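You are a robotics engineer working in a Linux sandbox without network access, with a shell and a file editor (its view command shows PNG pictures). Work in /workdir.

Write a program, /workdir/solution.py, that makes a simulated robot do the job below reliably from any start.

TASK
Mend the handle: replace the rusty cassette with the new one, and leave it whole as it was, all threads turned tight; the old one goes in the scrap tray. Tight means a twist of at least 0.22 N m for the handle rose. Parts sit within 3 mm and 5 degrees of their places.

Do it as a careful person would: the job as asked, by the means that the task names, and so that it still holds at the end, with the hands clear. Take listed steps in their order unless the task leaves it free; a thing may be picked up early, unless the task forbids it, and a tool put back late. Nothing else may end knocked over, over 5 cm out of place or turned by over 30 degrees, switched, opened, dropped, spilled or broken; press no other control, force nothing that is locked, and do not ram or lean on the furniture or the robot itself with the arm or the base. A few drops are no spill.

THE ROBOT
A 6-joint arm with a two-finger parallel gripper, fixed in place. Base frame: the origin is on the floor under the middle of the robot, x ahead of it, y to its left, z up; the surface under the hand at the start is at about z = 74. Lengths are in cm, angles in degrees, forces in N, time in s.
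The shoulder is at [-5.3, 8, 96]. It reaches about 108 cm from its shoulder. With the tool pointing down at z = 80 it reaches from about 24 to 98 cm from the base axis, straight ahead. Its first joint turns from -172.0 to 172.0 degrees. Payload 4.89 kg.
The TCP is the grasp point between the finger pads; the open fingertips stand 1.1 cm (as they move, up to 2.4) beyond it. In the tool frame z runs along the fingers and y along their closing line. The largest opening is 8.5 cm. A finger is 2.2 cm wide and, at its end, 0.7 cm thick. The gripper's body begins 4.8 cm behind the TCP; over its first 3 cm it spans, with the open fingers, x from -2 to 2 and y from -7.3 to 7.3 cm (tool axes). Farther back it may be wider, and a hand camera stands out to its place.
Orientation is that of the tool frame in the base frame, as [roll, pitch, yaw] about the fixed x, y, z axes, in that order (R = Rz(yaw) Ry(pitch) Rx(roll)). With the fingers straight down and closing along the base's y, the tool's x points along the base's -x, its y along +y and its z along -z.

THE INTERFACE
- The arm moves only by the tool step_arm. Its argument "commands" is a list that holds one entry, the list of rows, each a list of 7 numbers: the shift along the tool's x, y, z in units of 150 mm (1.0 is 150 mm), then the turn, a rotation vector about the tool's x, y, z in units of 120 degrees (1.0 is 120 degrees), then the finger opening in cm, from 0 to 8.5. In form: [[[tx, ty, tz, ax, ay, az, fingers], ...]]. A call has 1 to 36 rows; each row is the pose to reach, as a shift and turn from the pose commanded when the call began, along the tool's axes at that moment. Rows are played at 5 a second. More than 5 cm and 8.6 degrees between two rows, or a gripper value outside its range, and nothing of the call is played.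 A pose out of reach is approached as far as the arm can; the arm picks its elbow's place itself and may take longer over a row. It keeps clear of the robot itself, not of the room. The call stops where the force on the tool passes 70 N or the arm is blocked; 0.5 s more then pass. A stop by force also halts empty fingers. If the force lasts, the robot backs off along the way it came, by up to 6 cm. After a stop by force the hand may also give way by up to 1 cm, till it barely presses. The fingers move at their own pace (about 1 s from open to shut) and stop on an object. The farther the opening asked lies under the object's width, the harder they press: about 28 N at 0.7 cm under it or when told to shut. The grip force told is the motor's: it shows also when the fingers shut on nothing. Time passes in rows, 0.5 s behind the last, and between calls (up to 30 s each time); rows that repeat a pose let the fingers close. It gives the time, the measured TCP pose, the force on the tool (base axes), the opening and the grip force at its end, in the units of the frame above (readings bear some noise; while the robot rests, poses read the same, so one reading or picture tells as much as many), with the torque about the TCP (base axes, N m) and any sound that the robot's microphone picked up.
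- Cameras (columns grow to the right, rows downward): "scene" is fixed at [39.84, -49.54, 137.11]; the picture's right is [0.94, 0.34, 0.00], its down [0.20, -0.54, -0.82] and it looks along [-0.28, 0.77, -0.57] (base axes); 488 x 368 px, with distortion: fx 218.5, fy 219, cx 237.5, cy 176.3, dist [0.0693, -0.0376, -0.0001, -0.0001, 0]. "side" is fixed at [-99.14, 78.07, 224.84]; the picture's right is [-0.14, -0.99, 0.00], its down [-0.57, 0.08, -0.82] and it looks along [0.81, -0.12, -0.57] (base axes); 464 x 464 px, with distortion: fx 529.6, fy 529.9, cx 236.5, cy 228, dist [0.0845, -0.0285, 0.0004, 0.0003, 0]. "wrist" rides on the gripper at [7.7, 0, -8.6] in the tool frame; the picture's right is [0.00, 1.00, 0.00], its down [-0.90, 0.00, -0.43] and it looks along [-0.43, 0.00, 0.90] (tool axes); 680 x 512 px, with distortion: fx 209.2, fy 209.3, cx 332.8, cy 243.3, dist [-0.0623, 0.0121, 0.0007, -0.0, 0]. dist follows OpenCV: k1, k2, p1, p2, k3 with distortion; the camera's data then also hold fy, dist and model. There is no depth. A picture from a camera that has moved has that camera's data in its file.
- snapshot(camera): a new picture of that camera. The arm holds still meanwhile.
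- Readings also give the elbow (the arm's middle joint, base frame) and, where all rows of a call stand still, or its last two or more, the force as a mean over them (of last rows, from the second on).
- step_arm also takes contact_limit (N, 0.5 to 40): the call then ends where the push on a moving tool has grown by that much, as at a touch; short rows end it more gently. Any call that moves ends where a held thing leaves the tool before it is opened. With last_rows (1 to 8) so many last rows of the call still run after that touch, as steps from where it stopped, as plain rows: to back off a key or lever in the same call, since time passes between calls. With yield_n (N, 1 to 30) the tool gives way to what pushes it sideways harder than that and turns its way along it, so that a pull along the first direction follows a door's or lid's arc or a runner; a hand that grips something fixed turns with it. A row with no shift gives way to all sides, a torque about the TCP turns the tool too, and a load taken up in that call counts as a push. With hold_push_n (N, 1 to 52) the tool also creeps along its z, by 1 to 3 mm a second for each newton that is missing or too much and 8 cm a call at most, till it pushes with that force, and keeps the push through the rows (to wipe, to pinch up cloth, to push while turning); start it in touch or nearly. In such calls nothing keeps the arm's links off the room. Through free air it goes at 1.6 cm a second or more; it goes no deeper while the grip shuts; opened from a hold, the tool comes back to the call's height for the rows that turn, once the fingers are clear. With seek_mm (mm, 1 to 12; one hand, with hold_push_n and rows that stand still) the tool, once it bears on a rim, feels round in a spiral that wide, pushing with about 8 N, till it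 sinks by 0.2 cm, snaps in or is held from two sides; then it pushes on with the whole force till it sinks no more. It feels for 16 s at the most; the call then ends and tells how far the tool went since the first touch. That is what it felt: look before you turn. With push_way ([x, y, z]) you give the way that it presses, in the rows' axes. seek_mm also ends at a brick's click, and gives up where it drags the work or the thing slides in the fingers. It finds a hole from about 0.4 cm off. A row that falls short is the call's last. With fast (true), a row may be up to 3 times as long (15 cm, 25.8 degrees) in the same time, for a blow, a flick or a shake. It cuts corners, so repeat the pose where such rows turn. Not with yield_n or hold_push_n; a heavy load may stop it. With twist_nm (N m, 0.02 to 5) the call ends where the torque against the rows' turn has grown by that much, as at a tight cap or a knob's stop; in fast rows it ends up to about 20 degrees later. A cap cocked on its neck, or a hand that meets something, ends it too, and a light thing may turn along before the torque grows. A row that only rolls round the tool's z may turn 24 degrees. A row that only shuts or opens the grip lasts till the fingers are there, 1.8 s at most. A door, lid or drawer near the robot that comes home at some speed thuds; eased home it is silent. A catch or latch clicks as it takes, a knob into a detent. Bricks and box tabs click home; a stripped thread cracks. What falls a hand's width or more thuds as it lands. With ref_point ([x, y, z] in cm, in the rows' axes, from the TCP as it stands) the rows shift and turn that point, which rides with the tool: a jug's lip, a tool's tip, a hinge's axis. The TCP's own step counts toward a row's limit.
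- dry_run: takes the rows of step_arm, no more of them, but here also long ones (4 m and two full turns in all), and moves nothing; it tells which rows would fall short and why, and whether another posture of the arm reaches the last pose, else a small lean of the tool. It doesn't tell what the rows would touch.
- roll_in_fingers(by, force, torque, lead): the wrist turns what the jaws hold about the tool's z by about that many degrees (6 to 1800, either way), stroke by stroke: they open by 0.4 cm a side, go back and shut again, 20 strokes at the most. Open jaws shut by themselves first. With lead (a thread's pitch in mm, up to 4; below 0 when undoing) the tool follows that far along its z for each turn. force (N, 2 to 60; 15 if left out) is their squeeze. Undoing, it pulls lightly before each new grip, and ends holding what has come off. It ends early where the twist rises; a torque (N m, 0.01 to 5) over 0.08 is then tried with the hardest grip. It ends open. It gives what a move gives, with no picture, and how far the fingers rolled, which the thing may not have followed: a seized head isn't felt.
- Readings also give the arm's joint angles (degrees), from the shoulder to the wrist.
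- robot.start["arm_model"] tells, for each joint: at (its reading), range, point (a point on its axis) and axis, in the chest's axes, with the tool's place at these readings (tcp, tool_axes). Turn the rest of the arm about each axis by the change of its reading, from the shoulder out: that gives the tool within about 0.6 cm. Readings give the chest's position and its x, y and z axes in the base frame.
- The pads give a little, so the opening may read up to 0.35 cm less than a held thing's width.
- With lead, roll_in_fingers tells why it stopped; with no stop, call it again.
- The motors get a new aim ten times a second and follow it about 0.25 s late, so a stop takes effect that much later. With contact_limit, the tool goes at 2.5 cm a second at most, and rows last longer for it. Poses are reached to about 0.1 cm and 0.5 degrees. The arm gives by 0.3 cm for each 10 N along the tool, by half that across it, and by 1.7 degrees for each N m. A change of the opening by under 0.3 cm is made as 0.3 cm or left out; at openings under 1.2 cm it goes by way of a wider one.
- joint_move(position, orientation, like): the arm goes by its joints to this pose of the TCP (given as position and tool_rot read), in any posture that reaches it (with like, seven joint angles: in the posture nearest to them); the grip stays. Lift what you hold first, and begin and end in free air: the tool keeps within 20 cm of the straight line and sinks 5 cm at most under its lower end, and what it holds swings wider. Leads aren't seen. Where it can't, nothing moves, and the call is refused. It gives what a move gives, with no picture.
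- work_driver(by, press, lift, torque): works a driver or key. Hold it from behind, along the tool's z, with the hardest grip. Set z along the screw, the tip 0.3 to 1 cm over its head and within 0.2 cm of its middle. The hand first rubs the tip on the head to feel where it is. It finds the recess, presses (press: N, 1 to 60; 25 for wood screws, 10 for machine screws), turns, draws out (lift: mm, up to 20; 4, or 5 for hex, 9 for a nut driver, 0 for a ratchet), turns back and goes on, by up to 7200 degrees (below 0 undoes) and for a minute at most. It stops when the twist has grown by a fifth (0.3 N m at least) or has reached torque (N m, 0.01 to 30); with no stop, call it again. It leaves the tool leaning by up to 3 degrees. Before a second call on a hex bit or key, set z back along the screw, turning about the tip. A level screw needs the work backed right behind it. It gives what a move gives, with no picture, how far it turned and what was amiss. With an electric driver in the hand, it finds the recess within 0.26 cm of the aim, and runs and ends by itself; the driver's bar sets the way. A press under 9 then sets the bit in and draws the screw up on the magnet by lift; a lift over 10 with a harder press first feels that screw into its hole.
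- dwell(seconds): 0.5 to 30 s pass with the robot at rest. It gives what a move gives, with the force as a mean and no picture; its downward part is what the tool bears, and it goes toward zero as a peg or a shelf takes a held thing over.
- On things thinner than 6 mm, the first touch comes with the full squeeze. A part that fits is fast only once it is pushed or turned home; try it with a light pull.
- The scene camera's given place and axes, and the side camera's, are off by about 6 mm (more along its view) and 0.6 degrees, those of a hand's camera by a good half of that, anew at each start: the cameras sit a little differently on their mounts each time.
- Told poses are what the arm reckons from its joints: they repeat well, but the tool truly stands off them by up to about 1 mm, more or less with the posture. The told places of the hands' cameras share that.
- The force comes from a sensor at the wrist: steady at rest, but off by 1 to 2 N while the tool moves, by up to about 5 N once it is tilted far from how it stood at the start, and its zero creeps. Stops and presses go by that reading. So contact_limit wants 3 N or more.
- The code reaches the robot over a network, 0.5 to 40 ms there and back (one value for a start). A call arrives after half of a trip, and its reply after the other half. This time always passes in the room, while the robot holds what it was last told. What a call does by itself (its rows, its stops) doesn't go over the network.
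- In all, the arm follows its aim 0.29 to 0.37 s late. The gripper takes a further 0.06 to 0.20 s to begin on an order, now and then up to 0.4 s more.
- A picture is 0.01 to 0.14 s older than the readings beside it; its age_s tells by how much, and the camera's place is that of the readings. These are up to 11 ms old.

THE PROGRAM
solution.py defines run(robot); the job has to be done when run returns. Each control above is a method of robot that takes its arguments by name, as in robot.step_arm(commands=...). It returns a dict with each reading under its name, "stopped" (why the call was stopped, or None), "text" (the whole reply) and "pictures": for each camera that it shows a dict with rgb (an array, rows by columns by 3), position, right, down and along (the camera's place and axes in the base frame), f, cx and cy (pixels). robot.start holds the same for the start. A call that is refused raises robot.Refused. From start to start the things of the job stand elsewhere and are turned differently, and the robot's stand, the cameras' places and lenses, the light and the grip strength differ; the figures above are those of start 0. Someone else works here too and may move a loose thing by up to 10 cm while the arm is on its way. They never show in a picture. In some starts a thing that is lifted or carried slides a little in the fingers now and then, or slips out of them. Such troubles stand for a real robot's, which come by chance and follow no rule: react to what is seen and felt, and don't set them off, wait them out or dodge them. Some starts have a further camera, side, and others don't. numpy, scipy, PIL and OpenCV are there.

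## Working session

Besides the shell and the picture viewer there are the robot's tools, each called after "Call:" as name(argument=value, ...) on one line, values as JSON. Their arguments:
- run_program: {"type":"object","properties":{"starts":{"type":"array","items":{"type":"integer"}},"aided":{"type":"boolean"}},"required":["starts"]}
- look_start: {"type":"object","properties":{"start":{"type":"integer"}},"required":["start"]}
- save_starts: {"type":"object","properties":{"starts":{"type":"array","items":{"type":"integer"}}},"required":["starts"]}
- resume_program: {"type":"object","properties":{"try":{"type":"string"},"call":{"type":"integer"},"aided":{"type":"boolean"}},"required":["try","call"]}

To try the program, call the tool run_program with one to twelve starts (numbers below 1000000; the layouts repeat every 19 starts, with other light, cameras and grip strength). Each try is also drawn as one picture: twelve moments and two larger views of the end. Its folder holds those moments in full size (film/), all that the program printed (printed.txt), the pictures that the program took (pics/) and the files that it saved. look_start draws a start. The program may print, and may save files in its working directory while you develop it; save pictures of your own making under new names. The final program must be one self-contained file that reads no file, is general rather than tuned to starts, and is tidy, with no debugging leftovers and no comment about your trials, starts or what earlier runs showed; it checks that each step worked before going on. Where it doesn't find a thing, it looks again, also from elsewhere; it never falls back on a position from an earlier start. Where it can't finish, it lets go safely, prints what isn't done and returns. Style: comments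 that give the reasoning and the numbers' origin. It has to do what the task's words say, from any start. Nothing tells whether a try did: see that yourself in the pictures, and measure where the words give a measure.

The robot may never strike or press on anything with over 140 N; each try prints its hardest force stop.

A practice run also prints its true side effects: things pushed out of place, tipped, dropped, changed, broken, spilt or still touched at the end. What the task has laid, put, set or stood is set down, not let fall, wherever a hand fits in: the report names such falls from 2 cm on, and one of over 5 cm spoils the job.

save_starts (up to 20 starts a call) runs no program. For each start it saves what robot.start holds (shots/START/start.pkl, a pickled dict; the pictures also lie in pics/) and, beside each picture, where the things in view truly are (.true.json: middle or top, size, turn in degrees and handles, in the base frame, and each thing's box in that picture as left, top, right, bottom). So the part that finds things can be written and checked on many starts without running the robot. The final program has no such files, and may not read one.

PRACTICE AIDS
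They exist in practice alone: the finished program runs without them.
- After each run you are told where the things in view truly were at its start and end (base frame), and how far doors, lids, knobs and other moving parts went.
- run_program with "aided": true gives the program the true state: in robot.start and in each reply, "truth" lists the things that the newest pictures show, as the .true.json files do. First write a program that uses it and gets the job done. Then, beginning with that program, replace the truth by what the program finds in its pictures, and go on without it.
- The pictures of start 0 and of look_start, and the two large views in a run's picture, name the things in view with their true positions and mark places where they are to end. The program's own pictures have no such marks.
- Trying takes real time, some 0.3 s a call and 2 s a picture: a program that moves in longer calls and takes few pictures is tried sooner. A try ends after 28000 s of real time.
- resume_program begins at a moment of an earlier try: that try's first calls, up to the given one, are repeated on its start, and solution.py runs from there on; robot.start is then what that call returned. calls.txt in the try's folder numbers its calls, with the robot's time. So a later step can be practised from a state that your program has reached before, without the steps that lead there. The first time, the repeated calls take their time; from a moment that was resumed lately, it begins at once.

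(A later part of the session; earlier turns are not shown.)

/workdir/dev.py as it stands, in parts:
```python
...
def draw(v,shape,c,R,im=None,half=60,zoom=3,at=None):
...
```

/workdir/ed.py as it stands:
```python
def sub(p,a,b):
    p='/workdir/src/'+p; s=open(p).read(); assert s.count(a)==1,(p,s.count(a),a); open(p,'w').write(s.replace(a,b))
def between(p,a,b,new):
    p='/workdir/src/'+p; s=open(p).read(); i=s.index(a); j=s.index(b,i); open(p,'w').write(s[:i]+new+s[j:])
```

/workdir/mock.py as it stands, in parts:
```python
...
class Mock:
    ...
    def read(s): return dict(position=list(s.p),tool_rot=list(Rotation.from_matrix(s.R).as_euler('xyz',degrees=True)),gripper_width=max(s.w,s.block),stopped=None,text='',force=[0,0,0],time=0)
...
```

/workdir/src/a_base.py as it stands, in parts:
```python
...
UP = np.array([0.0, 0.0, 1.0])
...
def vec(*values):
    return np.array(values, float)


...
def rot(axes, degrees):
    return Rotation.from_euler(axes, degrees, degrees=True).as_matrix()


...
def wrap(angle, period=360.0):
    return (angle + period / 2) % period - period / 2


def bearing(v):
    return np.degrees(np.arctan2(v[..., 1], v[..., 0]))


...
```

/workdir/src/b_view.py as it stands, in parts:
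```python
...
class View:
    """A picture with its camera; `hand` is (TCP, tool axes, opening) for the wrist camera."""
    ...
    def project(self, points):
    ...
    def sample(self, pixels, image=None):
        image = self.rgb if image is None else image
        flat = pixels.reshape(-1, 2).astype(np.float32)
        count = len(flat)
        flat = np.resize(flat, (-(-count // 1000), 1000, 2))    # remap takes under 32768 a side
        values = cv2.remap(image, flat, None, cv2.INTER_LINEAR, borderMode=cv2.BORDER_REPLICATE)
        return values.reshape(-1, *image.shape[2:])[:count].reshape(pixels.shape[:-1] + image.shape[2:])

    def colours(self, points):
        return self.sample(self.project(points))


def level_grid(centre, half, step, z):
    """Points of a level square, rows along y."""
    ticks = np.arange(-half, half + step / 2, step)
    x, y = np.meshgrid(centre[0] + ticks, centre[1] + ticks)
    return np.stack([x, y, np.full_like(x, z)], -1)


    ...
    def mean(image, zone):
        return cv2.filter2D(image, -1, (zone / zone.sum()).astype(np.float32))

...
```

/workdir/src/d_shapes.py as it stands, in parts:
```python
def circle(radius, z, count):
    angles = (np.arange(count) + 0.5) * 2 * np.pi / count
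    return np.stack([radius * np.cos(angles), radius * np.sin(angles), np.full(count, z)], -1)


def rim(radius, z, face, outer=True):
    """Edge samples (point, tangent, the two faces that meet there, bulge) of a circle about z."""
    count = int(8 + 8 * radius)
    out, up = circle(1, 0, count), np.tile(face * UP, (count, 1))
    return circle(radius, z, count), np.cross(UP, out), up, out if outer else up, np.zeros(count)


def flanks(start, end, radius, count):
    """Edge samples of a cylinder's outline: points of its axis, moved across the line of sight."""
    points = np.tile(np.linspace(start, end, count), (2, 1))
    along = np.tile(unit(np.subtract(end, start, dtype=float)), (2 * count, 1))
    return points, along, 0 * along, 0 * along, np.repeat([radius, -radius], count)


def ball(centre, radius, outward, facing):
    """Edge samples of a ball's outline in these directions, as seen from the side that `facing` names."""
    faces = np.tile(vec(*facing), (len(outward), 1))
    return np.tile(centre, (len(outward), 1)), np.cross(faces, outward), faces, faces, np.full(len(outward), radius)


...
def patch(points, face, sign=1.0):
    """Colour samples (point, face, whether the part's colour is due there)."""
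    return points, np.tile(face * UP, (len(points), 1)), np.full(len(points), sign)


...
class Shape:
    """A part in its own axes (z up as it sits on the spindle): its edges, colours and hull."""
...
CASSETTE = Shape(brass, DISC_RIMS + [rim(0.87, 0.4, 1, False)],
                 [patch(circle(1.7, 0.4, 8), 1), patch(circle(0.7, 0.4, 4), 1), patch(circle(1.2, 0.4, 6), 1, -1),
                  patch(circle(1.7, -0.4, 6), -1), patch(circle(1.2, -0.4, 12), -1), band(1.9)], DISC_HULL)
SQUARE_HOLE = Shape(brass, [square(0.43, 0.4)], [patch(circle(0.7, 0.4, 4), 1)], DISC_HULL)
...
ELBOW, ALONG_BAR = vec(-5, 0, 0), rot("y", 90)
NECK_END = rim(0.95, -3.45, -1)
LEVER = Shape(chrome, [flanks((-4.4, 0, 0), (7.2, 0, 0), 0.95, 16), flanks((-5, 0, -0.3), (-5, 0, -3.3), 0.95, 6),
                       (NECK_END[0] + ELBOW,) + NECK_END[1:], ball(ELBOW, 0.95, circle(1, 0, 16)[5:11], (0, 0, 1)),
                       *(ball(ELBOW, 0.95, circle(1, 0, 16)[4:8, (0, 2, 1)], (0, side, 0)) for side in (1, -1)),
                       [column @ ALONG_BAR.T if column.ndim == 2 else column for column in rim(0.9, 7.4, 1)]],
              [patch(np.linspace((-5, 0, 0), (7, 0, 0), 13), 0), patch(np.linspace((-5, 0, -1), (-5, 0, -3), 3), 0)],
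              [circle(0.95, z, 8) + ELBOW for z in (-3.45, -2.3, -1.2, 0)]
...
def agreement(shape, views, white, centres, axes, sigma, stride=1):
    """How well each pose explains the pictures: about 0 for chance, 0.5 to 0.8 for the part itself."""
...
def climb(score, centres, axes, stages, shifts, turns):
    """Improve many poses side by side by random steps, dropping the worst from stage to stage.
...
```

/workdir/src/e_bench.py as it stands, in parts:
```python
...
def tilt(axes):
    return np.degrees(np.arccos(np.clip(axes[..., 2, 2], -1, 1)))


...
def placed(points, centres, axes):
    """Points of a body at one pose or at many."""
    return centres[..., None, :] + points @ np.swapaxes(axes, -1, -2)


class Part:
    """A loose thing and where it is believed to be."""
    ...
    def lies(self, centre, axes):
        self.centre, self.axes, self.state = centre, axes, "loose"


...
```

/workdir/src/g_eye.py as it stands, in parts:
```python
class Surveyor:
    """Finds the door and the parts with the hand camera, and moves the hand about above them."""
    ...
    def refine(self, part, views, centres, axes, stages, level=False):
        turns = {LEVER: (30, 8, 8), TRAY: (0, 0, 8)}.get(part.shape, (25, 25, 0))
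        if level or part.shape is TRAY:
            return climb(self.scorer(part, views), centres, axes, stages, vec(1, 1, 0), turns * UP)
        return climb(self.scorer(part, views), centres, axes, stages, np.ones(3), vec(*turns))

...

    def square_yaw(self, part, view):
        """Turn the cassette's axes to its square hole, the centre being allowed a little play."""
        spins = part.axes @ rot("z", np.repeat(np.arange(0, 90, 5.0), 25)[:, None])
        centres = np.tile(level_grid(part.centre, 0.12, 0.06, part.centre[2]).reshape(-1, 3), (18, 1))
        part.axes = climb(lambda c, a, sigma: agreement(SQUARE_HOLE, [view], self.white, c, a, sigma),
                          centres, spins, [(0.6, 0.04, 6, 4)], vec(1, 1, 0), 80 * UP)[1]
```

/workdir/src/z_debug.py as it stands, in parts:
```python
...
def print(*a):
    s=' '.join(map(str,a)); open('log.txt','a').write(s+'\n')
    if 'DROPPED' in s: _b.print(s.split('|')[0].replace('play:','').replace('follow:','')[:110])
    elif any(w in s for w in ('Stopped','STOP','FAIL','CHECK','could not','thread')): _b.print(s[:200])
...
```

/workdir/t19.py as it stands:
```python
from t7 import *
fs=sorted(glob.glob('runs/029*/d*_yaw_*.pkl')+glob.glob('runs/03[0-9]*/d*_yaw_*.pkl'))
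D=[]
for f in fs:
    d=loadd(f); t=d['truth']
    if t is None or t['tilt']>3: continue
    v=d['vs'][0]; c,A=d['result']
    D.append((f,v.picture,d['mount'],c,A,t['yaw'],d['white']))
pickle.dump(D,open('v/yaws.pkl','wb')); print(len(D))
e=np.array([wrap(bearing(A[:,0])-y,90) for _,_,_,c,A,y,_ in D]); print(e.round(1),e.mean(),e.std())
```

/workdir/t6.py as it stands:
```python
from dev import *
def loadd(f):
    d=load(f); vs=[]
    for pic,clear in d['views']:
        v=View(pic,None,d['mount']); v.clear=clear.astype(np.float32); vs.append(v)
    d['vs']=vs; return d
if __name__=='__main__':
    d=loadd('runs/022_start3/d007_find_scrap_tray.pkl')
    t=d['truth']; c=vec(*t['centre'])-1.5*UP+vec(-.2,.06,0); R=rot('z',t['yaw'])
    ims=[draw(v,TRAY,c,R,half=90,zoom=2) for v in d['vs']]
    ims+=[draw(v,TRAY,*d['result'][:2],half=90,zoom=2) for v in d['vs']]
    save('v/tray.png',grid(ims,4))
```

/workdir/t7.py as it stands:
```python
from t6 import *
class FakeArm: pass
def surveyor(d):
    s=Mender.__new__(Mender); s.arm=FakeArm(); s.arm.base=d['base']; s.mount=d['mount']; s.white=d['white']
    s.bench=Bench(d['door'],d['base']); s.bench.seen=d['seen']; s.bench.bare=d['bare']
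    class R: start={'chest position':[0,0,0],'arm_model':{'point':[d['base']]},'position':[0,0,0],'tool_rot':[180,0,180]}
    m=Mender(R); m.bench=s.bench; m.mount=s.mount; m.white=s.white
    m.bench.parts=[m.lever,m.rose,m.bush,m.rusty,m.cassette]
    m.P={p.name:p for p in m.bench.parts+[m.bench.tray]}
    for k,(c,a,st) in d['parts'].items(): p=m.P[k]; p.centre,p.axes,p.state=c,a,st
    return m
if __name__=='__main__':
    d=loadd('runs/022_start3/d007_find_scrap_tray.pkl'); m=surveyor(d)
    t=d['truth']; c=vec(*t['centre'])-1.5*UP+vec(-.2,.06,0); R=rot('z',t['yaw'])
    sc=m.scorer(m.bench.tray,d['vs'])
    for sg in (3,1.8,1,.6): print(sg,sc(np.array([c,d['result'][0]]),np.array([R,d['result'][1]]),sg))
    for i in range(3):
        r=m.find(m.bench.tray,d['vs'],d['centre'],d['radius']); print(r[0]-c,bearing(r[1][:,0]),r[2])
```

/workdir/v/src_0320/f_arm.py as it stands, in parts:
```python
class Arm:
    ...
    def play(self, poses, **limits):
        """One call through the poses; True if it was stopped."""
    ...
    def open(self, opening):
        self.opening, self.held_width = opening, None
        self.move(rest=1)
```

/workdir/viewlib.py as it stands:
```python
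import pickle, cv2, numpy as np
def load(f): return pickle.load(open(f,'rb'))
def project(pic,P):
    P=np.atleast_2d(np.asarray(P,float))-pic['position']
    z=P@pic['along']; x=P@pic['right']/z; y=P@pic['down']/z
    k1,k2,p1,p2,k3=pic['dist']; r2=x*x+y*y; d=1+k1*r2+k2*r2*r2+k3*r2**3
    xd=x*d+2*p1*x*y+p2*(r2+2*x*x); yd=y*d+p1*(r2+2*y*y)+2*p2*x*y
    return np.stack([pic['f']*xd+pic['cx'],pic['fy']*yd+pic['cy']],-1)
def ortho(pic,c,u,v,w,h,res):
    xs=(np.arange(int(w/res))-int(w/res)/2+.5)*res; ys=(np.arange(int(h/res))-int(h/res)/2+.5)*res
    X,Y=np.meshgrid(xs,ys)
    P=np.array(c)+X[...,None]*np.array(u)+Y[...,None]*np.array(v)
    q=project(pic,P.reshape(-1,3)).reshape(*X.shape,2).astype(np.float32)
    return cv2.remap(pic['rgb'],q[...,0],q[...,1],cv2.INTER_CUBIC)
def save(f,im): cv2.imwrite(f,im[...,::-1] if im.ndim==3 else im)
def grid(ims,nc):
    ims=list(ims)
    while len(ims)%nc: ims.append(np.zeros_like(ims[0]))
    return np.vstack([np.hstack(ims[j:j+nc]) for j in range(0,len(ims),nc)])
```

```bash
cd /workdir && python t19.py | tail -8 && cat > t22.py <<'EOF'
from dev import *
D=pickle.load(open('v/yaws.pkl','rb'))
V=[View(p,None,m) for _,p,m,*_ in D]
def prof(v,c,A,half=.43,reach=.16,span=.27,it=6,raw=False,gam=1,z=.4):
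    c=c+z*A[:,2]
    if raw: v.rgb=v.picture['rgb'].astype(np.float32)
    sides=np.array([rot('z',90*k) for k in range(4)])
    al,ac=np.meshgrid(np.linspace(-span,span,7),np.linspace(-reach,reach,9),indexing='ij')
    loc=np.stack([half+ac,al,0*al],-1)
    pts=np.einsum('kij,abj->kabi',sides,loc)
    for _ in range(it):
        col=v.colours(c+pts@A.T)**gam
        inn,out=col[:,:,:1],col[:,:,-1:]
        d=out-inn; con=(d*d).sum(-1)
        al_=np.clip(((col-inn)*d).sum(-1)/(con+1e-6),0,1)
        off=(0.5-np.trapezoid(al_,axis=-1)/8)*2*reach     # edge is this far outward
        w=np.minimum(np.sqrt(con[...,0])/np.median(np.sqrt(con)),1)
        # unknown: per side offset, common slope
        s=np.linspace(-span,span,7)
        m=(w*w*off).sum(1)/(w*w).sum(1); sm=(w*w*s).sum(1)/(w*w).sum(1)
        slope=(w*w*(off-m[:,None])*(s-sm[:,None])).sum()/(w*w*(s-sm[:,None])**2).sum()
        c=c+A@(sides[:,:,0]*m[:,None]).sum(0)/2
        A=A@rot('z',-np.degrees(slope))
    return bearing(A[:,0]),m.mean()
if __name__=='__main__':
  for raw in (False,True):
   for gam in (1,2):
    for reach in (.1,.14,.18):
     for span in (.22,.28,.33):
      r=np.array([prof(v,d[3],d[4],reach=reach,span=span,raw=raw,gam=gam) for v,d in zip(V,D)])
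      e=wrap(r[:,0]-[d[5] for d in D],90)
      print(raw,gam,reach,span,f'mean {e.mean():.2f} sd {e.std():.2f} med {np.median(abs(e)):.2f} max {np.abs(e).max():.1f}',r[:,1].mean().round(3))
EOF
python t22.py
```

```text
72
[-0.9 -0.8  2.3 -0.   2.7  4.3 -0.7  1.8 -1.2  1.  -3.   0.3  0.5  1.  -1.3  2.1 -1.2  0.1  0.6  0.1 -0.6 -1.5 -0.9 -2.7 -0.2 -2.2 -1.1 -1.5 -2.2 -3.2 -2.4 -2.8 -4.
  0.9  0.1 -0.4  0.5 -1.4  0.3 -2.5 -1.7 -1.2  0.8  3.2  0.6  0.7  0.3 -0.3 -0.3  2.8 -1.2  1.  -0.4  0.6  1.8 -0.2  0.2  0.6 -0.6 -1.1  0.6 -0.9  3.7 -3.1  1.9  3.1
 -1.1 -0.7 -3.8 -1.4  1.3  0.2] -0.20119707758471655 1.736003858885944
False 1 0.1 0.22 mean -0.21 sd 1.32 med 0.78 max 5.3 -0.004
False 1 0.1 0.28 mean -0.25 sd 1.09 med 0.70 max 3.7 -0.004
False 1 0.1 0.33 mean -0.20 sd 1.01 med 0.70 max 3.1 -0.004
False 1 0.14 0.22 mean -0.21 sd 1.51 med 1.05 max 7.1 -0.008
False 1 0.14 0.28 mean -0.27 sd 1.43 med 0.90 max 7.5 -0.007
False 1 0.14 0.33 mean -0.20 sd 1.20 med 0.82 max 3.6 -0.007
False 1 0.18 0.22 mean -0.21 sd 1.95 med 0.92 max 11.1 -0.011
False 1 0.18 0.28 mean -0.24 sd 1.90 med 0.91 max 11.4 -0.011
False 1 0.18 0.33 mean -0.24 sd 1.87 med 0.85 max 10.6 -0.011
False 2 0.1 0.22 mean -0.27 sd 1.81 med 0.93 max 11.3 0.008
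False 2 0.1 0.28 mean -0.21 sd 1.23 med 0.76 max 5.2 0.008
False 2 0.1 0.33 mean -0.20 sd 1.11 med 0.79 max 3.8 0.008
False 2 0.14 0.22 mean -0.25 sd 2.10 med 0.99 max 14.0 0.012
False 2 0.14 0.28 mean -0.27 sd 1.81 med 0.83 max 12.0 0.012
False 2 0.14 0.33 mean -0.23 sd 1.39 med 0.77 max 7.5 0.011
False 2 0.18 0.22 mean -0.19 sd 2.27 med 0.81 max 14.9 0.014
False 2 0.18 0.28 mean -0.20 sd 2.04 med 0.78 max 13.7 0.013
False 2 0.18 0.33 mean -0.24 sd 2.29 med 0.76 max 15.8 0.012
True 1 0.1 0.22 mean -0.21 sd 1.26 med 0.70 max 5.5 -0.005
True 1 0.1 0.28 mean -0.25 sd 0.91 med 0.62 max 2.3 -0.005
True 1 0.1 0.33 mean -0.24 sd 0.88 med 0.64 max 2.4 -0.005
True 1 0.14 0.22 mean -0.22 sd 1.42 med 0.91 max 6.8 -0.009
True 1 0.14 0.28 mean -0.28 sd 1.24 med 0.76 max 6.2 -0.009
True 1 0.14 0.33 mean -0.23 sd 1.04 med 0.75 max 3.1 -0.008
True 1 0.18 0.22 mean -0.24 sd 2.07 med 1.05 max 12.5 -0.012
True 1 0.18 0.28 mean -0.29 sd 1.98 med 0.92 max 12.9 -0.012
True 1 0.18 0.33 mean -0.29 sd 1.76 med 0.88 max 10.6 -0.011
True 2 0.1 0.22 mean -0.27 sd 1.50 med 0.71 max 8.5 0.009
True 2 0.1 0.28 mean -0.25 sd 1.05 med 0.73 max 4.4 0.009
True 2 0.1 0.33 mean -0.21 sd 0.88 med 0.66 max 2.9 0.008
True 2 0.14 0.22 mean -0.31 sd 2.05 med 0.90 max 14.2 0.01
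True 2 0.14 0.28 mean -0.30 sd 1.56 med 0.75 max 10.3 0.01
True 2 0.14 0.33 mean -0.27 sd 1.06 med 0.72 max 4.5 0.01
True 2 0.18 0.22 mean -0.25 sd 2.28 med 0.84 max 15.5 0.01
True 2 0.18 0.28 mean -0.27 sd 2.05 med 0.74 max 14.4 0.01
True 2 0.18 0.33 mean -0.33 sd 2.31 med 0.73 max 17.1 0.01
```

```bash
cd /workdir && cat > t23.py <<'EOF'
from t22 import *
def prof2(v,c,A,half=.425,reach=.08,span=.33,it=8,z=.4,pw=1):
    c=c+z*A[:,2]
    sides=rot('z',vec(0,90,180,270)[:,None])
    s=np.linspace(-span,span,7)
    al,ac=np.meshgrid(s,np.linspace(-reach,reach,8),indexing='ij')
    pts=placed(np.stack([half+ac,al,0*al],-1).reshape(-1,3),np.zeros((4,3)),sides).reshape(4,7,8,3)
    for _ in range(it):
        ch=np.linalg.norm(np.diff(v.colours(c+pts@A.T),axis=2),axis=-1)**pw+1e-6
        off=ch@np.linspace(-reach,reach,7)/ch.sum(-1)
        c=c+A@(off.mean(1)@sides[:,:,0])
        A=A@rot('z',-2*np.degrees(off.mean(0)@s/(s@s)))
    return bearing(A[:,0]),off.mean()
T=[d[5] for d in D]
def rep(tag,r):
    e=wrap(r[:,0]-T,90); print(*tag,f'mean {e.mean():.2f} sd {e.std():.2f} med {np.median(abs(e)):.2f} max {np.abs(e).max():.1f}',r[:,1].mean().round(3)); return e
for raw in (False,True):
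  if raw:
    for v in V: v.rgb=v.picture['rgb'].astype(np.float32)
  for reach in (.05,.07,.09):
    for span in (.3,.34,.37):
      rep(('A',raw,reach,span),np.array([prof(v,d[3],d[4],half=.425,reach=reach,span=span,it=12) for v,d in zip(V,D)]))
      for pw in (1,2): rep(('B',raw,reach,span,pw),np.array([prof2(v,d[3],d[4],reach=reach,span=span,it=16,pw=pw) for v,d in zip(V,D)]))
EOF
python t23.py
```

```text
A False 0.05 0.3 mean -0.18 sd 1.26 med 0.91 max 3.7 -0.0
B False 0.05 0.3 1 mean -0.09 sd 1.35 med 0.85 max 4.8 -0.0
B False 0.05 0.3 2 mean -0.10 sd 1.35 med 0.79 max 4.7 -0.001
A False 0.05 0.34 mean -0.22 sd 1.26 med 0.83 max 3.5 -0.0
B False 0.05 0.34 1 mean -0.24 sd 1.36 med 0.79 max 4.6 -0.0
B False 0.05 0.34 2 mean -0.26 sd 1.42 med 0.81 max 4.9 -0.001
A False 0.05 0.37 mean -0.20 sd 1.15 med 0.89 max 3.1 -0.0
B False 0.05 0.37 1 mean -0.25 sd 1.20 med 0.78 max 4.3 -0.0
B False 0.05 0.37 2 mean -0.29 sd 1.41 med 0.71 max 7.0 -0.001
A False 0.07 0.3 mean -0.26 sd 1.04 med 0.79 max 3.0 -0.001
B False 0.07 0.3 1 mean -0.16 sd 1.19 med 0.81 max 5.3 -0.001
B False 0.07 0.3 2 mean -0.22 sd 1.34 med 0.79 max 5.7 -0.002
A False 0.07 0.34 mean -0.29 sd 1.03 med 0.78 max 2.9 -0.001
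B False 0.07 0.34 1 mean -0.29 sd 1.16 med 0.82 max 4.1 -0.001
B False 0.07 0.34 2 mean -0.27 sd 1.14 med 0.77 max 4.0 -0.002
A False 0.07 0.37 mean -0.20 sd 1.01 med 0.85 max 2.6 -0.001
B False 0.07 0.37 1 mean -0.24 sd 1.02 med 0.73 max 2.8 -0.001
B False 0.07 0.37 2 mean -0.30 sd 1.35 med 0.75 max 8.4 -0.001
A False 0.09 0.3 mean -0.26 sd 1.03 med 0.71 max 3.1 -0.002
B False 0.09 0.3 1 mean -0.24 sd 1.40 med 0.72 max 6.3 -0.002
B False 0.09 0.3 2 mean -0.23 sd 1.36 med 0.80 max 6.2 -0.003
A False 0.09 0.34 mean -0.18 sd 1.00 med 0.64 max 3.0 -0.002
B False 0.09 0.34 1 mean -0.20 sd 1.13 med 0.71 max 4.2 -0.002
B False 0.09 0.34 2 mean -0.20 sd 1.12 med 0.73 max 4.7 -0.003
A False 0.09 0.37 mean -0.18 sd 1.01 med 0.66 max 2.7 -0.001
B False 0.09 0.37 1 mean -0.23 sd 1.02 med 0.71 max 3.8 -0.002
B False 0.09 0.37 2 mean -0.19 sd 0.92 med 0.67 max 2.5 -0.003
A True 0.05 0.3 mean -0.19 sd 1.16 med 0.81 max 3.7 -0.0
B True 0.05 0.3 1 mean -0.20 sd 1.28 med 0.83 max 4.8 -0.0
B True 0.05 0.3 2 mean -0.21 sd 1.31 med 0.79 max 4.7 -0.001
A True 0.05 0.34 mean -0.25 sd 1.08 med 0.68 max 2.9 -0.0
B True 0.05 0.34 1 mean -0.34 sd 1.29 med 0.72 max 4.9 -0.0
B True 0.05 0.34 2 mean -0.33 sd 1.30 med 0.75 max 4.7 -0.0
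A True 0.05 0.37 mean -0.21 sd 1.00 med 0.69 max 2.6 -0.0
B True 0.05 0.37 1 mean -0.33 sd 1.12 med 0.68 max 4.0 -0.0
B True 0.05 0.37 2 mean -0.31 sd 1.14 med 0.76 max 4.2 -0.0
A True 0.07 0.3 mean -0.26 sd 1.00 med 0.72 max 2.4 -0.001
B True 0.07 0.3 1 mean -0.30 sd 1.03 med 0.72 max 3.4 -0.001
B True 0.07 0.3 2 mean -0.29 sd 1.07 med 0.72 max 3.8 -0.002
A True 0.07 0.34 mean -0.33 sd 0.94 med 0.68 max 2.2 -0.001
B True 0.07 0.34 1 mean -0.36 sd 0.95 med 0.62 max 2.3 -0.001
B True 0.07 0.34 2 mean -0.37 sd 0.99 med 0.78 max 2.3 -0.001
A True 0.07 0.37 mean -0.23 sd 0.90 med 0.66 max 2.1 -0.001
B True 0.07 0.37 1 mean -0.35 sd 0.96 med 0.63 max 4.3 -0.001
B True 0.07 0.37 2 mean -0.38 sd 0.94 med 0.63 max 3.7 -0.001
A True 0.09 0.3 mean -0.27 sd 0.89 med 0.65 max 2.3 -0.002
B True 0.09 0.3 1 mean -0.26 sd 0.93 med 0.67 max 2.8 -0.002
B True 0.09 0.3 2 mean -0.42 sd 1.41 med 0.78 max 6.9 -0.003
A True 0.09 0.34 mean -0.22 sd 0.87 med 0.62 max 2.3 -0.002
B True 0.09 0.34 1 mean -0.27 sd 0.85 med 0.64 max 2.2 -0.002
B True 0.09 0.34 2 mean -0.40 sd 1.23 med 0.76 max 3.6 -0.002
A True 0.09 0.37 mean -0.24 sd 0.83 med 0.61 max 2.2 -0.001
B True 0.09 0.37 1 mean -0.30 sd 0.80 med 0.58 max 2.3 -0.001
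B True 0.09 0.37 2 mean -0.36 sd 0.98 med 0.73 max 2.5 -0.002
```

```bash
cd /workdir && python - <<'EOF'
from ed import *
s=open('src/g_eye.py').read()
i=s.index('    def square_yaw')
s=s[:i]+'''    def square_yaw(self, part, view):
        """Turn the cassette's axes to its square hole, the centre being allowed a little play."""
        spins = part.axes @ rot("z", np.repeat(np.arange(0, 90, 5.0), 25)[:, None])
        centres = np.tile(level_grid(part.centre, 0.12, 0.06, part.centre[2]).reshape(-1, 3), (18, 1))
        centre, axes, _ = climb(lambda c, a, sigma: agreement(SQUARE_HOLE, [view], self.white, c, a, sigma),
                                centres, spins, [(0.6, 0.04, 6, 4)], vec(1, 1, 0), 80 * UP)
        # The hole's walls mirror the ground, so its edges differ in contrast, which skews that match.
        # The colour step is therefore centred at points along each side, each counting alike.
        sides, along = rot("z", vec(0, 90, 180, 270)[:, None]), np.linspace(-0.36, 0.36, 7)
        side = np.array([[0.425 + x, y, 0.4] for y in along for x in np.linspace(-0.09, 0.09, 8)])
        points = placed(side, np.zeros((4, 3)), sides).reshape(4, 7, 8, 3)
        for _ in range(16):
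            rgb = view.sample(view.project(centre + points @ axes.T), view.picture["rgb"].astype(np.float32))
            steps = np.linalg.norm(np.diff(rgb, axis=2), axis=-1) + 1e-6
            outward = steps @ np.linspace(-0.09, 0.09, 7) / steps.sum(-1)
            centre = centre + axes @ (outward.mean(1) @ sides[:, :, 0])
            axes = axes @ rot("z", -2 * np.degrees(outward.mean(0) @ along / (along @ along)))
        part.axes = axes
'''
open('src/g_eye.py','w').write(s)
EOF
cat > t24.py <<'EOF'
from dev import *
D=pickle.load(open('v/yaws.pkl','rb'))
s=Surveyor.__new__(Surveyor); E=[]
for f,p,m,c,A,y,w in D:
    part=Part('c',CASSETTE); part.lies(c,A@rot('z',17)); s.white=w
    s.square_yaw(part,View(p,None,m)); E.append(wrap(bearing(part.axes[:,0])-y,90))
E=np.array(E); print(E.round(1),E.mean(),E.std(),abs(E).max())
EOF
python t24.py
cat > t25.py <<'EOF'
from t7 import *
for f in sorted(glob.glob('runs/03[2-6]*/d*_confirm_door_lever.pkl')+glob.glob('runs/03[2-6]*/d*_confirm_lever.pkl')):
    d=pickle.load(open(f,'rb')); t=d['truth']; c,A,s=d['result']
    if not t: continue
    e=c+A@vec(.75,0,-1.25)-t['centre']
    print(f[5:22],(A.T@e).round(2),f'tilt {tilt(A):.0f}/{t["tilt"]} yaw {wrap(bearing(A[:,0])-t["yaw"]):.1f} s {s:.2f}')
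EOF
python t25.py
```

```text
[ 0.   0.5  0.9  1.4  0.5 -0.2 -1.3  0.8 -1.3  1.  -0.3  0.3 -0.1 -0.2 -0.5 -2.3 -0.3 -0.2 -0.8 -0.7 -0.6 -0.7 -0.3 -1.6 -1.8 -1.1 -0.7 -0.9 -0.8 -1.9 -1.1 -1.8 -1.7
 -0.4  0.5 -1.7  1.4 -0.8  0.4 -1.3 -0.2 -1.   0.7 -0.   0.4  0.2 -0.6  0.1 -0.1  0.2 -0.7 -0.5  0.4  0.2  0.   0.3 -0.1  0.9  0.1 -0.6  0.8  0.  -0.3 -0.   0.6  0.4
 -0.8 -0.8 -0.4 -0.5  0.3  0.4] -0.28091691596832036 0.7975744174106321 2.3170691771510974
032_start27/d010_ [ 0.23  0.14 -0.02] tilt 9/11 yaw -0.2 s 0.59
032_start27/d028_ [ 0.22  0.19 -0.08] tilt 12/11 yaw -0.1 s 0.57
032_start27/d031_ [0.1  0.12 0.04] tilt 10/11 yaw -0.4 s 0.51
032_start28/d010_ [0.18 0.02 0.08] tilt 14/11 yaw -0.4 s 0.50
032_start28/d022_ [ 0.28 -0.17 -0.11] tilt 8/11 yaw 0.0 s 0.50
032_start29/d010_ [ 0.29  0.73 -0.17] tilt 16/11 yaw 0.1 s 0.49
032_start29/d022_ [ 0.29  0.76 -0.2 ] tilt 17/11 yaw 0.4 s 0.51
032_start30/d010_ [ 0.15 -0.04 -0.14] tilt 10/11 yaw -0.3 s 0.56
032_start30/d027_ [ 0.19 -0.03 -0.14] tilt 9/11 yaw -0.2 s 0.52
032_start31/d013_ [ 0.32 -0.26 -0.11] tilt 0/11 yaw -0.1 s 0.54
032_start31/d025_ [ 0.3   0.1  -0.08] tilt 18/11 yaw -0.2 s 0.54
032_start32/d010_ [ 0.08 -0.14 -0.17] tilt 7/11 yaw -0.6 s 0.51
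032_start32/d022_ [ 0.   -0.28 -0.12] tilt 1/11 yaw -0.2 s 0.49
032_start33/d010_ [ 0.46  0.03 -0.15] tilt 13/11 yaw 0.1 s 0.50
032_start33/d032_ [ 0.39 -0.16 -0.13] tilt 2/11 yaw 0.2 s 0.54
032_start34/d010_ [ 0.35  0.03 -0.02] tilt 12/11 yaw -0.1 s 0.53
032_start34/d031_ [ 0.27 -0.15 -0.03] tilt 3/11 yaw -0.2 s 0.53
034_start35/d010_ [ 0.26 -0.08 -0.11] tilt 5/11 yaw 0.3 s 0.54
034_start35/d030_ [ 0.29 -0.05 -0.09] tilt 6/11 yaw 0.4 s 0.54
034_start36/d010_ [ 0.18  0.14 -0.05] tilt 11/11 yaw -0.7 s 0.51
034_start36/d022_ [ 0.22 -0.04 -0.09] tilt 3/11 yaw -0.4 s 0.50
034_start37/d010_ [ 0.19 -0.15 -0.14] tilt 0/11 yaw -0.1 s 0.51
034_start37/d022_ [ 0.21 -0.17 -0.06] tilt 1/11 yaw 0.2 s 0.51
034_start38/d010_ [ 0.21 -0.35 -0.06] tilt 0/11 yaw -0.2 s 0.54
034_start38/d022_ [ 0.2  -0.44 -0.02] tilt 3/11 yaw -0.0 s 0.57
034_start39/d010_ [ 0.15 -0.22 -0.01] tilt 0/11 yaw 0.3 s 0.53
034_start39/d025_ [ 0.15 -0.02  0.05] tilt 8/11 yaw 0.2 s 0.51
034_start40/d010_ [ 0.17  0.44 -0.07] tilt 3/11 yaw -1.0 s 0.52
034_start40/d022_ [ 0.2   0.48 -0.13] tilt 5/11 yaw -0.5 s 0.53
034_start41/d010_ [ 0.08 -0.19 -0.19] tilt 3/11 yaw -0.4 s 0.52
034_start41/d022_ [ 0.12 -0.19 -0.22] tilt 3/11 yaw -0.1 s 0.55
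034_start42/d010_ [ 0.33  0.23 -0.07] tilt 0/11 yaw -0.2 s 0.51
034_start42/d022_ [ 0.28  0.22 -0.08] tilt 1/11 yaw -0.4 s 0.50
036_start35/d010_ [ 0.3  -0.09 -0.07] tilt 4/11 yaw 0.1 s 0.52
036_start35/d022_ [ 0.25 -0.07 -0.1 ] tilt 5/11 yaw 0.1 s 0.52
036_start43/d010_ [ 0.05  0.3  -0.15] tilt 4/11 yaw 0.0 s 0.51
036_start43/d022_ [ 0.02  0.27 -0.07] tilt 2/11 yaw -0.4 s 0.50
036_start44/d010_ [ 0.1  -0.08 -0.12] tilt 18/11 yaw 0.4 s 0.53
036_start44/d022_ [ 0.11  0.24 -0.18] tilt 2/11 yaw 0.3 s 0.51
036_start45/d010_ [ 0.14 -0.16 -0.13] tilt 0/11 yaw 0.2 s 0.55
036_start45/d022_ [ 0.24 -0.2  -0.13] tilt 2/11 yaw -0.0 s 0.52
036_start46/d010_ [ 0.17  0.2  -0.12] tilt 2/11 yaw -0.5 s 0.52
036_start46/d022_ [ 0.19  0.21 -0.14] tilt 2/11 yaw -0.8 s 0.54
036_start47/d010_ [ 0.31  0.03 -0.12] tilt 13/11 yaw -0.6 s 0.54
036_start47/d022_ [ 0.32 -0.19 -0.16] tilt 2/11 yaw -0.7 s 0.53
036_start48/d010_ [ 0.25 -0.23 -0.09] tilt 1/11 yaw -0.3 s 0.54
036_start48/d022_ [ 0.28 -0.12 -0.06] tilt 3/11 yaw -0.2 s 0.54
036_start49/d010_ [ 0.35  0.03 -0.  ] tilt 8/11 yaw -0.2 s 0.56
036_start49/d022_ [ 0.38 -0.06  0.01] tilt 4/11 yaw -0.1 s 0.54
```

```bash
cd /workdir && cat > t26.py <<'EOF'
from t7 import *
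fs=sorted(glob.glob('runs/03[2-6]*/d010_confirm_lever.pkl'))
DS=[loadd(f) for f in fs]; print(DS[0]['truth'])
ims=[]
for d in DS[:12:2]:
    c,A,s=d['result']; t=d['truth']; ct=c-A[:,0]*((c+A@vec(.75,0,-1.25)-t['centre'])@A[:,0])
    for v in d['vs'][:3:1]:
        ims.append(np.vstack([draw(v,LEVER,ct,A,half=22,zoom=4,at=ct+A@vec(x,0,0)) for x in (-5,7.4)]))
rows=[np.hstack(ims[k:k+9]) for k in (0,9)]
from PIL import Image; Image.fromarray(np.vstack(rows)).save('v/x.png')
EOF
python t26.py
```

```text
{'name': 'door lever', 'centre': [33.8, 69.8, 78.1], 'size': [13.4, 1.9, 4.4], 'yaw': 44.0, 'tilt': 11, 'foot_top_z': [75.8, 80.4]}
```

View /workdir/v/x.png

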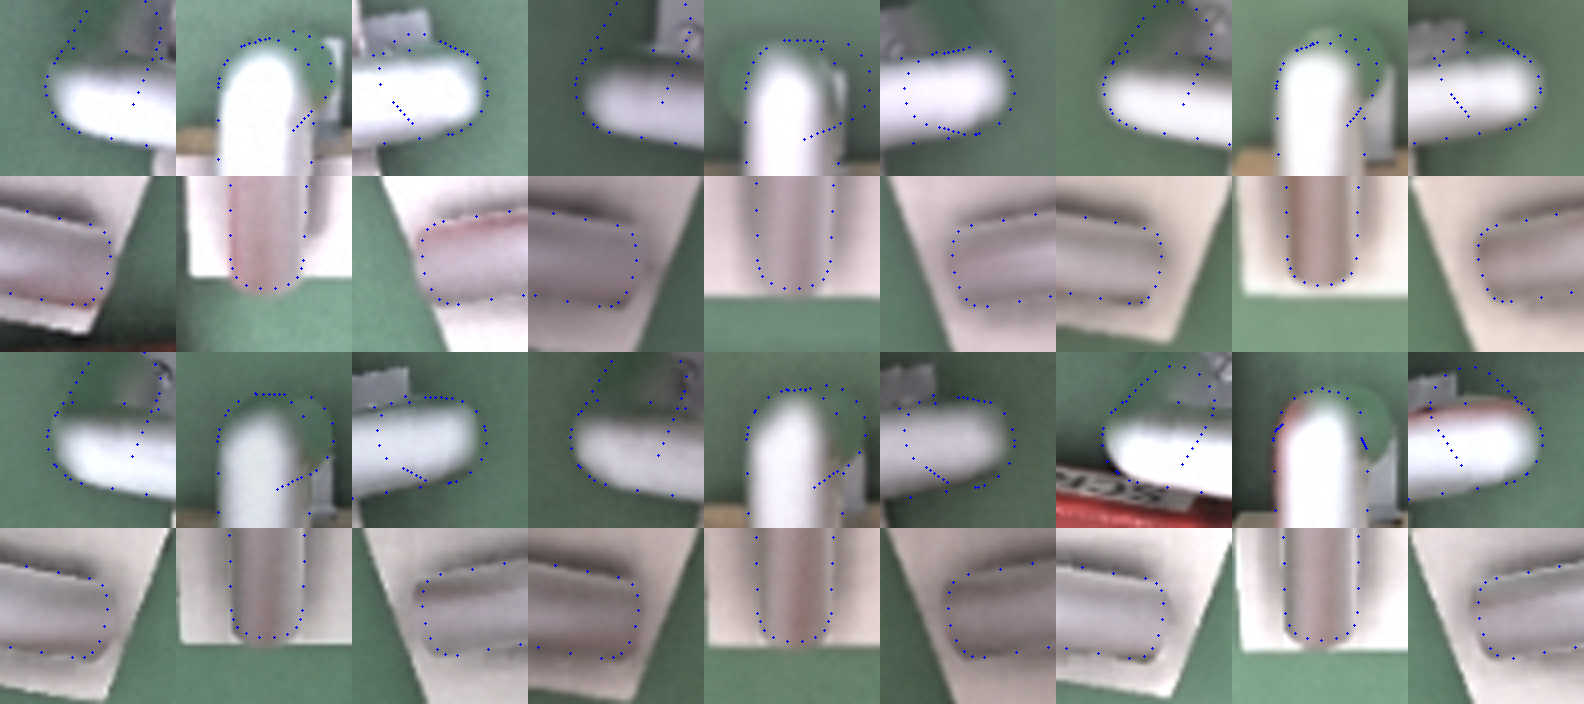

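```bash
cd /workdir && cat > t27.py <<'EOF'
from t7 import *
import dev
fs=sorted(glob.glob('runs/03[2-6]*/d0[1-3]*_confirm_lever.pkl'))[::2]
DS=[loadd(f) for f in fs]
base=[c.copy() for c in LEVER.edges]
def variant(shift,end):
    E=ELBOW+vec(shift,0,0)
    sh=Shape(chrome, [flanks((-4.4, 0, 0), (7.2, 0, 0), 0.95, 16), flanks((-5, 0, -0.3), (-5, 0, -3.3), 0.95, 6),
                       (NECK_END[0] + ELBOW,) + NECK_END[1:], ball(E, 0.95, circle(1, 0, 16)[5:11], (0, 0, 1)),
                       *(ball(E, 0.95, circle(1, 0, 16)[4:8, (0, 2, 1)], (0, side, 0)) for side in (1, -1)),
                       [column @ ALONG_BAR.T if column.ndim == 2 else column for column in rim(0.9, end, 1)]],[patch(np.zeros((1,3)),0)],LEVER.rings)
    LEVER.edges=sh.edges
for shift,end in ((0,7.4),(.2,7.45),(.3,7.45),(.3,7.55),(.4,7.5)):
    variant(shift,end); E=[];S=[]
    for d in DS:
        m=surveyor(d); c,A,s=d['result']; t=d['truth']
        axes=A@rot('x',np.linspace(-40,40,9)[:,None])
        c,A,s=m.refine(m.lever,d['vs'],np.tile(c,(9,1)),axes,[(2, 0.3, 9, 3), (1, 0.15, 4, 4), (0.6, 0.06, 2, 6)])
        E.append((c+A@vec(.75,0,-1.25)-t['centre'])@A[:,0]); S.append(s)
    E=np.array(E); print(shift,end,f'{E.mean():.2f} {E.std():.2f} {E.min():.2f} {E.max():.2f} score {np.mean(S):.3f}')
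EOF
python t27.py
```

```text
0 7.4 0.23 0.12 0.01 0.60 score 0.525
0.2 7.45 0.13 0.11 -0.15 0.37 score 0.513
0.3 7.45 0.13 0.12 -0.15 0.32 score 0.502
0.3 7.55 0.03 0.11 -0.19 0.28 score 0.508
0.4 7.5 0.12 0.15 -0.18 0.61 score 0.495
```

```bash
cd /workdir && python - <<'EOF'
from ed import *
sub('d_shapes.py','''NECK_END = rim(0.95, -3.45, -1)
''','''BEND = vec(-4.75, 0, 0)     # the elbow's brink mirrors the table, so its outline shows this far in
NECK_END = rim(0.95, -3.45, -1)
''')
sub('d_shapes.py','ball(ELBOW, 0.95, circle(1, 0, 16)[5:11]','ball(BEND, 0.95, circle(1, 0, 16)[5:11]')
sub('d_shapes.py','*(ball(ELBOW, 0.95,','*(ball(BEND, 0.95,')
sub('d_shapes.py','rim(0.9, 7.4, 1)','rim(0.9, 7.55, 1)')
EOF
./build.sh src/z_debug.py && cp -r src v/src_0430
```

```text
(no output)
```

Call:
run_program(starts=[50,51,52,53,54,55,56,57], aided=true)

```text
start 50: the program ran to its end; ended at 495 s after 223 calls; force stops 0; side effects: none; picture: runs/037_start50/film.png
truly, at the start (base frame, cm): cassette middle [12.4, 69.2, 74.4], turned 120.0 degrees; nylon bush middle [16.3, 82.7, 80.2], turned -45.0 degrees; handle rose middle [16.3, 82.7, 79.3], turned -45.0 degrees; door lever middle [20.3, 78.6, 83.0], turned -45.0 degrees; lev scrap top [40.5, 60.9, 74.4], turned -99.0 degrees; scrap tray middle [40.5, 60.9, 75.5], turned -99.0 degrees
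truly, at the end (base frame, cm): cassette middle [16.3, 82.7, 79.2], turned 45.0 degrees; handle rose middle [16.3, 82.7, 79.3], turned -10.0 degrees; door lever middle [20.4, 78.7, 83.0], turned -44.0 degrees; rusty cassette middle [40.6, 60.8, 74.8], turned -3.0 degrees; lev scrap top [40.5, 60.9, 74.4], turned -99.0 degrees; scrap tray middle [40.5, 60.9, 75.5], turned -99.0 degrees; leaflet middle [40.1, 96.1, 87.3], turned -39.0 degrees; lever rest middle [3.2, 108.5, 76.1], turned -45.0 degrees
CHECK ok

start 51: the program ran to its end; ended at 499 s after 224 calls; force stops 0; side effects: none; picture: runs/037_start51/film.png
truly, at the start (base frame, cm): cassette middle [32.2, 61.3, 74.4], turned -87.0 degrees; nylon bush middle [19.8, 86.3, 80.2], turned -45.0 degrees; handle rose middle [19.8, 86.3, 79.3], turned -45.0 degrees; door lever middle [23.9, 82.2, 83.0], turned -45.0 degrees; lev scrap top [42.8, 68.4, 74.4], turned 0.0 degrees; scrap tray middle [42.8, 68.4, 75.5], turned 0.0 degrees
truly, at the end (base frame, cm): cassette middle [19.9, 86.3, 79.2], turned -135.0 degrees; handle rose middle [19.8, 86.3, 79.3], turned -98.0 degrees; door lever middle [24.0, 82.3, 83.0], turned -43.0 degrees; rusty cassette middle [43.1, 68.3, 74.8], turned 19.0 degrees; lev scrap top [42.8, 68.4, 74.4], turned 0.0 degrees; scrap tray middle [42.8, 68.4, 75.5], turned 0.0 degrees; lever rest middle [6.7, 112.1, 76.1], turned -45.0 degrees; leaflet middle [44.5, 101.8, 87.3], turned -53.0 degrees
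CHECK ok

start 52: the program ran to its end; ended at 521 s after 237 calls; force stops 0; side effects: none; picture: runs/037_start52/film.png
truly, at the start (base frame, cm): cassette middle [28.1, 58.3, 74.4], turned 74.0 degrees; nylon bush middle [19.8, 79.2, 80.2], turned -45.0 degrees; handle rose middle [19.8, 79.2, 79.3], turned -45.0 degrees; door lever middle [23.9, 75.1, 83.0], turned -45.0 degrees; lev scrap top [39.3, 54.4, 74.4], turned -119.0 degrees
truly, at the end (base frame, cm): cassette middle [19.9, 79.2, 79.2], turned 45.0 degrees; handle rose middle [19.8, 79.2, 79.3], turned -83.0 degrees; door lever middle [23.8, 75.1, 83.0], turned -46.0 degrees; rusty cassette middle [39.6, 54.6, 74.8], turned -21.0 degrees; lev scrap top [39.3, 54.4, 74.4], turned -119.0 degrees; scrap tray middle [39.3, 54.4, 75.5], turned -119.0 degrees; lever rest middle [6.7, 105.0, 76.1], turned -45.0 degrees
CHECK ok

start 53: the program ran to its end; ended at 517 s after 233 calls; force stops 0; side effects: none; picture: runs/037_start53/film.png
truly, at the start (base frame, cm): cassette middle [49.3, 62.1, 74.4], turned 126.0 degrees; nylon bush middle [30.4, 75.7, 80.2], turned -45.0 degrees; handle rose middle [30.4, 75.7, 79.3], turned -45.0 degrees; door lever middle [34.5, 71.6, 83.0], turned -45.0 degrees; lev scrap top [59.4, 51.6, 74.4], turned -45.0 degrees
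truly, at the end (base frame, cm): handle rose middle [30.4, 75.7, 79.3], turned -63.0 degrees; door lever middle [34.5, 71.6, 83.0], turned -45.0 degrees; rusty cassette middle [59.2, 51.4, 74.8], turned 20.0 degrees; lev scrap top [59.4, 51.6, 74.4], turned -45.0 degrees; leaflet middle [46.0, 97.4, 87.3], turned -44.0 degrees; scrap tray middle [59.4, 51.6, 75.5], turned -45.0 degrees; lever rest middle [17.3, 101.5, 76.1], turned -45.0 degrees
CHECK ok

start 54: the program ran to its end; ended at 502 s after 225 calls; force stops 0; side effects: none; picture: runs/037_start54/film.png
truly, at the start (base frame, cm): cassette middle [27.8, 57.5, 74.4], turned 118.0 degrees; handle rose middle [12.7, 79.2, 79.3], turned -45.0 degrees; door lever middle [16.8, 75.1, 83.0], turned -45.0 degrees; lev scrap top [41.7, 55.2, 74.4], turned -45.0 degrees
truly, at the end (base frame, cm): nylon bush middle [12.7, 79.3, 80.2], turned -59.0 degrees; handle rose middle [12.7, 79.2, 79.3], turned -98.0 degrees; door lever middle [16.8, 75.1, 83.0], turned -45.0 degrees; rusty cassette middle [41.9, 55.5, 74.8], turned 20.0 degrees; lev scrap top [41.7, 55.2, 74.4], turned -45.0 degrees; scrap tray middle [41.7, 55.2, 75.5], turned -45.0 degrees; lever rest middle [-0.4, 105.0, 76.1], turned -45.0 degrees
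CHECK ok

start 55: the program ran to its end; ended at 527 s after 233 calls; force stops 0; side effects: none; picture: runs/037_start55/film.png
truly, at the start (base frame, cm): cassette middle [3.0, 55.6, 74.4], turned 33.0 degrees; nylon bush middle [9.2, 75.7, 80.2], turned -45.0 degrees; handle rose middle [9.2, 75.7, 79.3], turned -45.0 degrees; door lever middle [13.3, 71.6, 83.0], turned -45.0 degrees; lev scrap top [38.2, 51.6, 74.4], turned -45.0 degrees; scrap tray middle [38.2, 51.6, 75.5], turned -45.0 degrees
truly, at the end (base frame, cm): cassette middle [9.2, 75.7, 79.2], turned -46.0 degrees; nylon bush middle [9.2, 75.7, 80.2], turned -55.0 degrees; handle rose middle [9.2, 75.7, 79.3], turned -76.0 degrees; door lever middle [13.3, 71.6, 83.0], turned -45.0 degrees; rusty cassette middle [37.9, 51.4, 74.8], turned 20.0 degrees; lev scrap top [38.2, 51.6, 74.4], turned -45.0 degrees; scrap tray middle [38.2, 51.6, 75.5], turned -45.0 degrees; lever rest middle [-3.9, 101.5, 76.1], turned -45.0 degrees; leaflet middle [39.0, 85.5, 87.3], turned -57.0 degrees
CHECK ok

start 56: the program ran to its end; ended at 505 s after 224 calls; force stops 0; side effects: none; picture: runs/037_start56/film.png
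truly, at the start (base frame, cm): handle rose middle [65.0, 47.0, 79.3], turned -90.0 degrees; door lever middle [65.0, 41.2, 83.0], turned -90.0 degrees; lev scrap top [65.3, 24.0, 74.4], turned -23.0 degrees
truly, at the end (base frame, cm): nylon bush middle [65.0, 47.0, 80.2], turned -110.0 degrees; handle rose middle [65.0, 47.0, 79.3], turned -152.0 degrees; door lever middle [64.9, 41.2, 83.0], turned -91.0 degrees; rusty cassette middle [65.4, 24.1, 74.8], turned 0.0 degrees; lev scrap top [65.3, 24.0, 74.4], turned -23.0 degrees; scrap tray middle [65.3, 24.0, 75.5], turned -23.0 degrees; leaflet middle [88.9, 43.9, 87.3], turned -92.0 degrees; lever rest middle [74.0, 74.5, 76.1], turned -90.0 degrees
CHECK ok

start 57: the program ran to its end; ended at 497 s after 223 calls; force stops 0; side effects: none; picture: runs/037_start57/film.png
truly, at the start (base frame, cm): cassette middle [13.9, 72.6, 74.4], turned -123.0 degrees; handle rose middle [19.8, 86.3, 79.3], turned -45.0 degrees; door lever middle [23.9, 82.2, 83.0], turned -45.0 degrees; lev scrap top [25.7, 64.6, 74.4], turned -136.0 degrees
truly, at the end (base frame, cm): cassette middle [19.8, 86.3, 79.2], turned -134.0 degrees; nylon bush middle [19.8, 86.2, 80.2], turned -45.0 degrees; handle rose middle [19.8, 86.3, 79.3], turned 6.0 degrees; door lever middle [24.0, 82.3, 83.0], turned -44.0 degrees; rusty cassette middle [25.9, 64.7, 74.8], turned 60.0 degrees; lev scrap top [25.7, 64.6, 74.4], turned -136.0 degrees; scrap tray middle [25.7, 64.6, 75.5], turned -136.0 degrees; lever rest middle [6.7, 112.1, 76.1], turned -45.0 degrees
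CHECK ok
```

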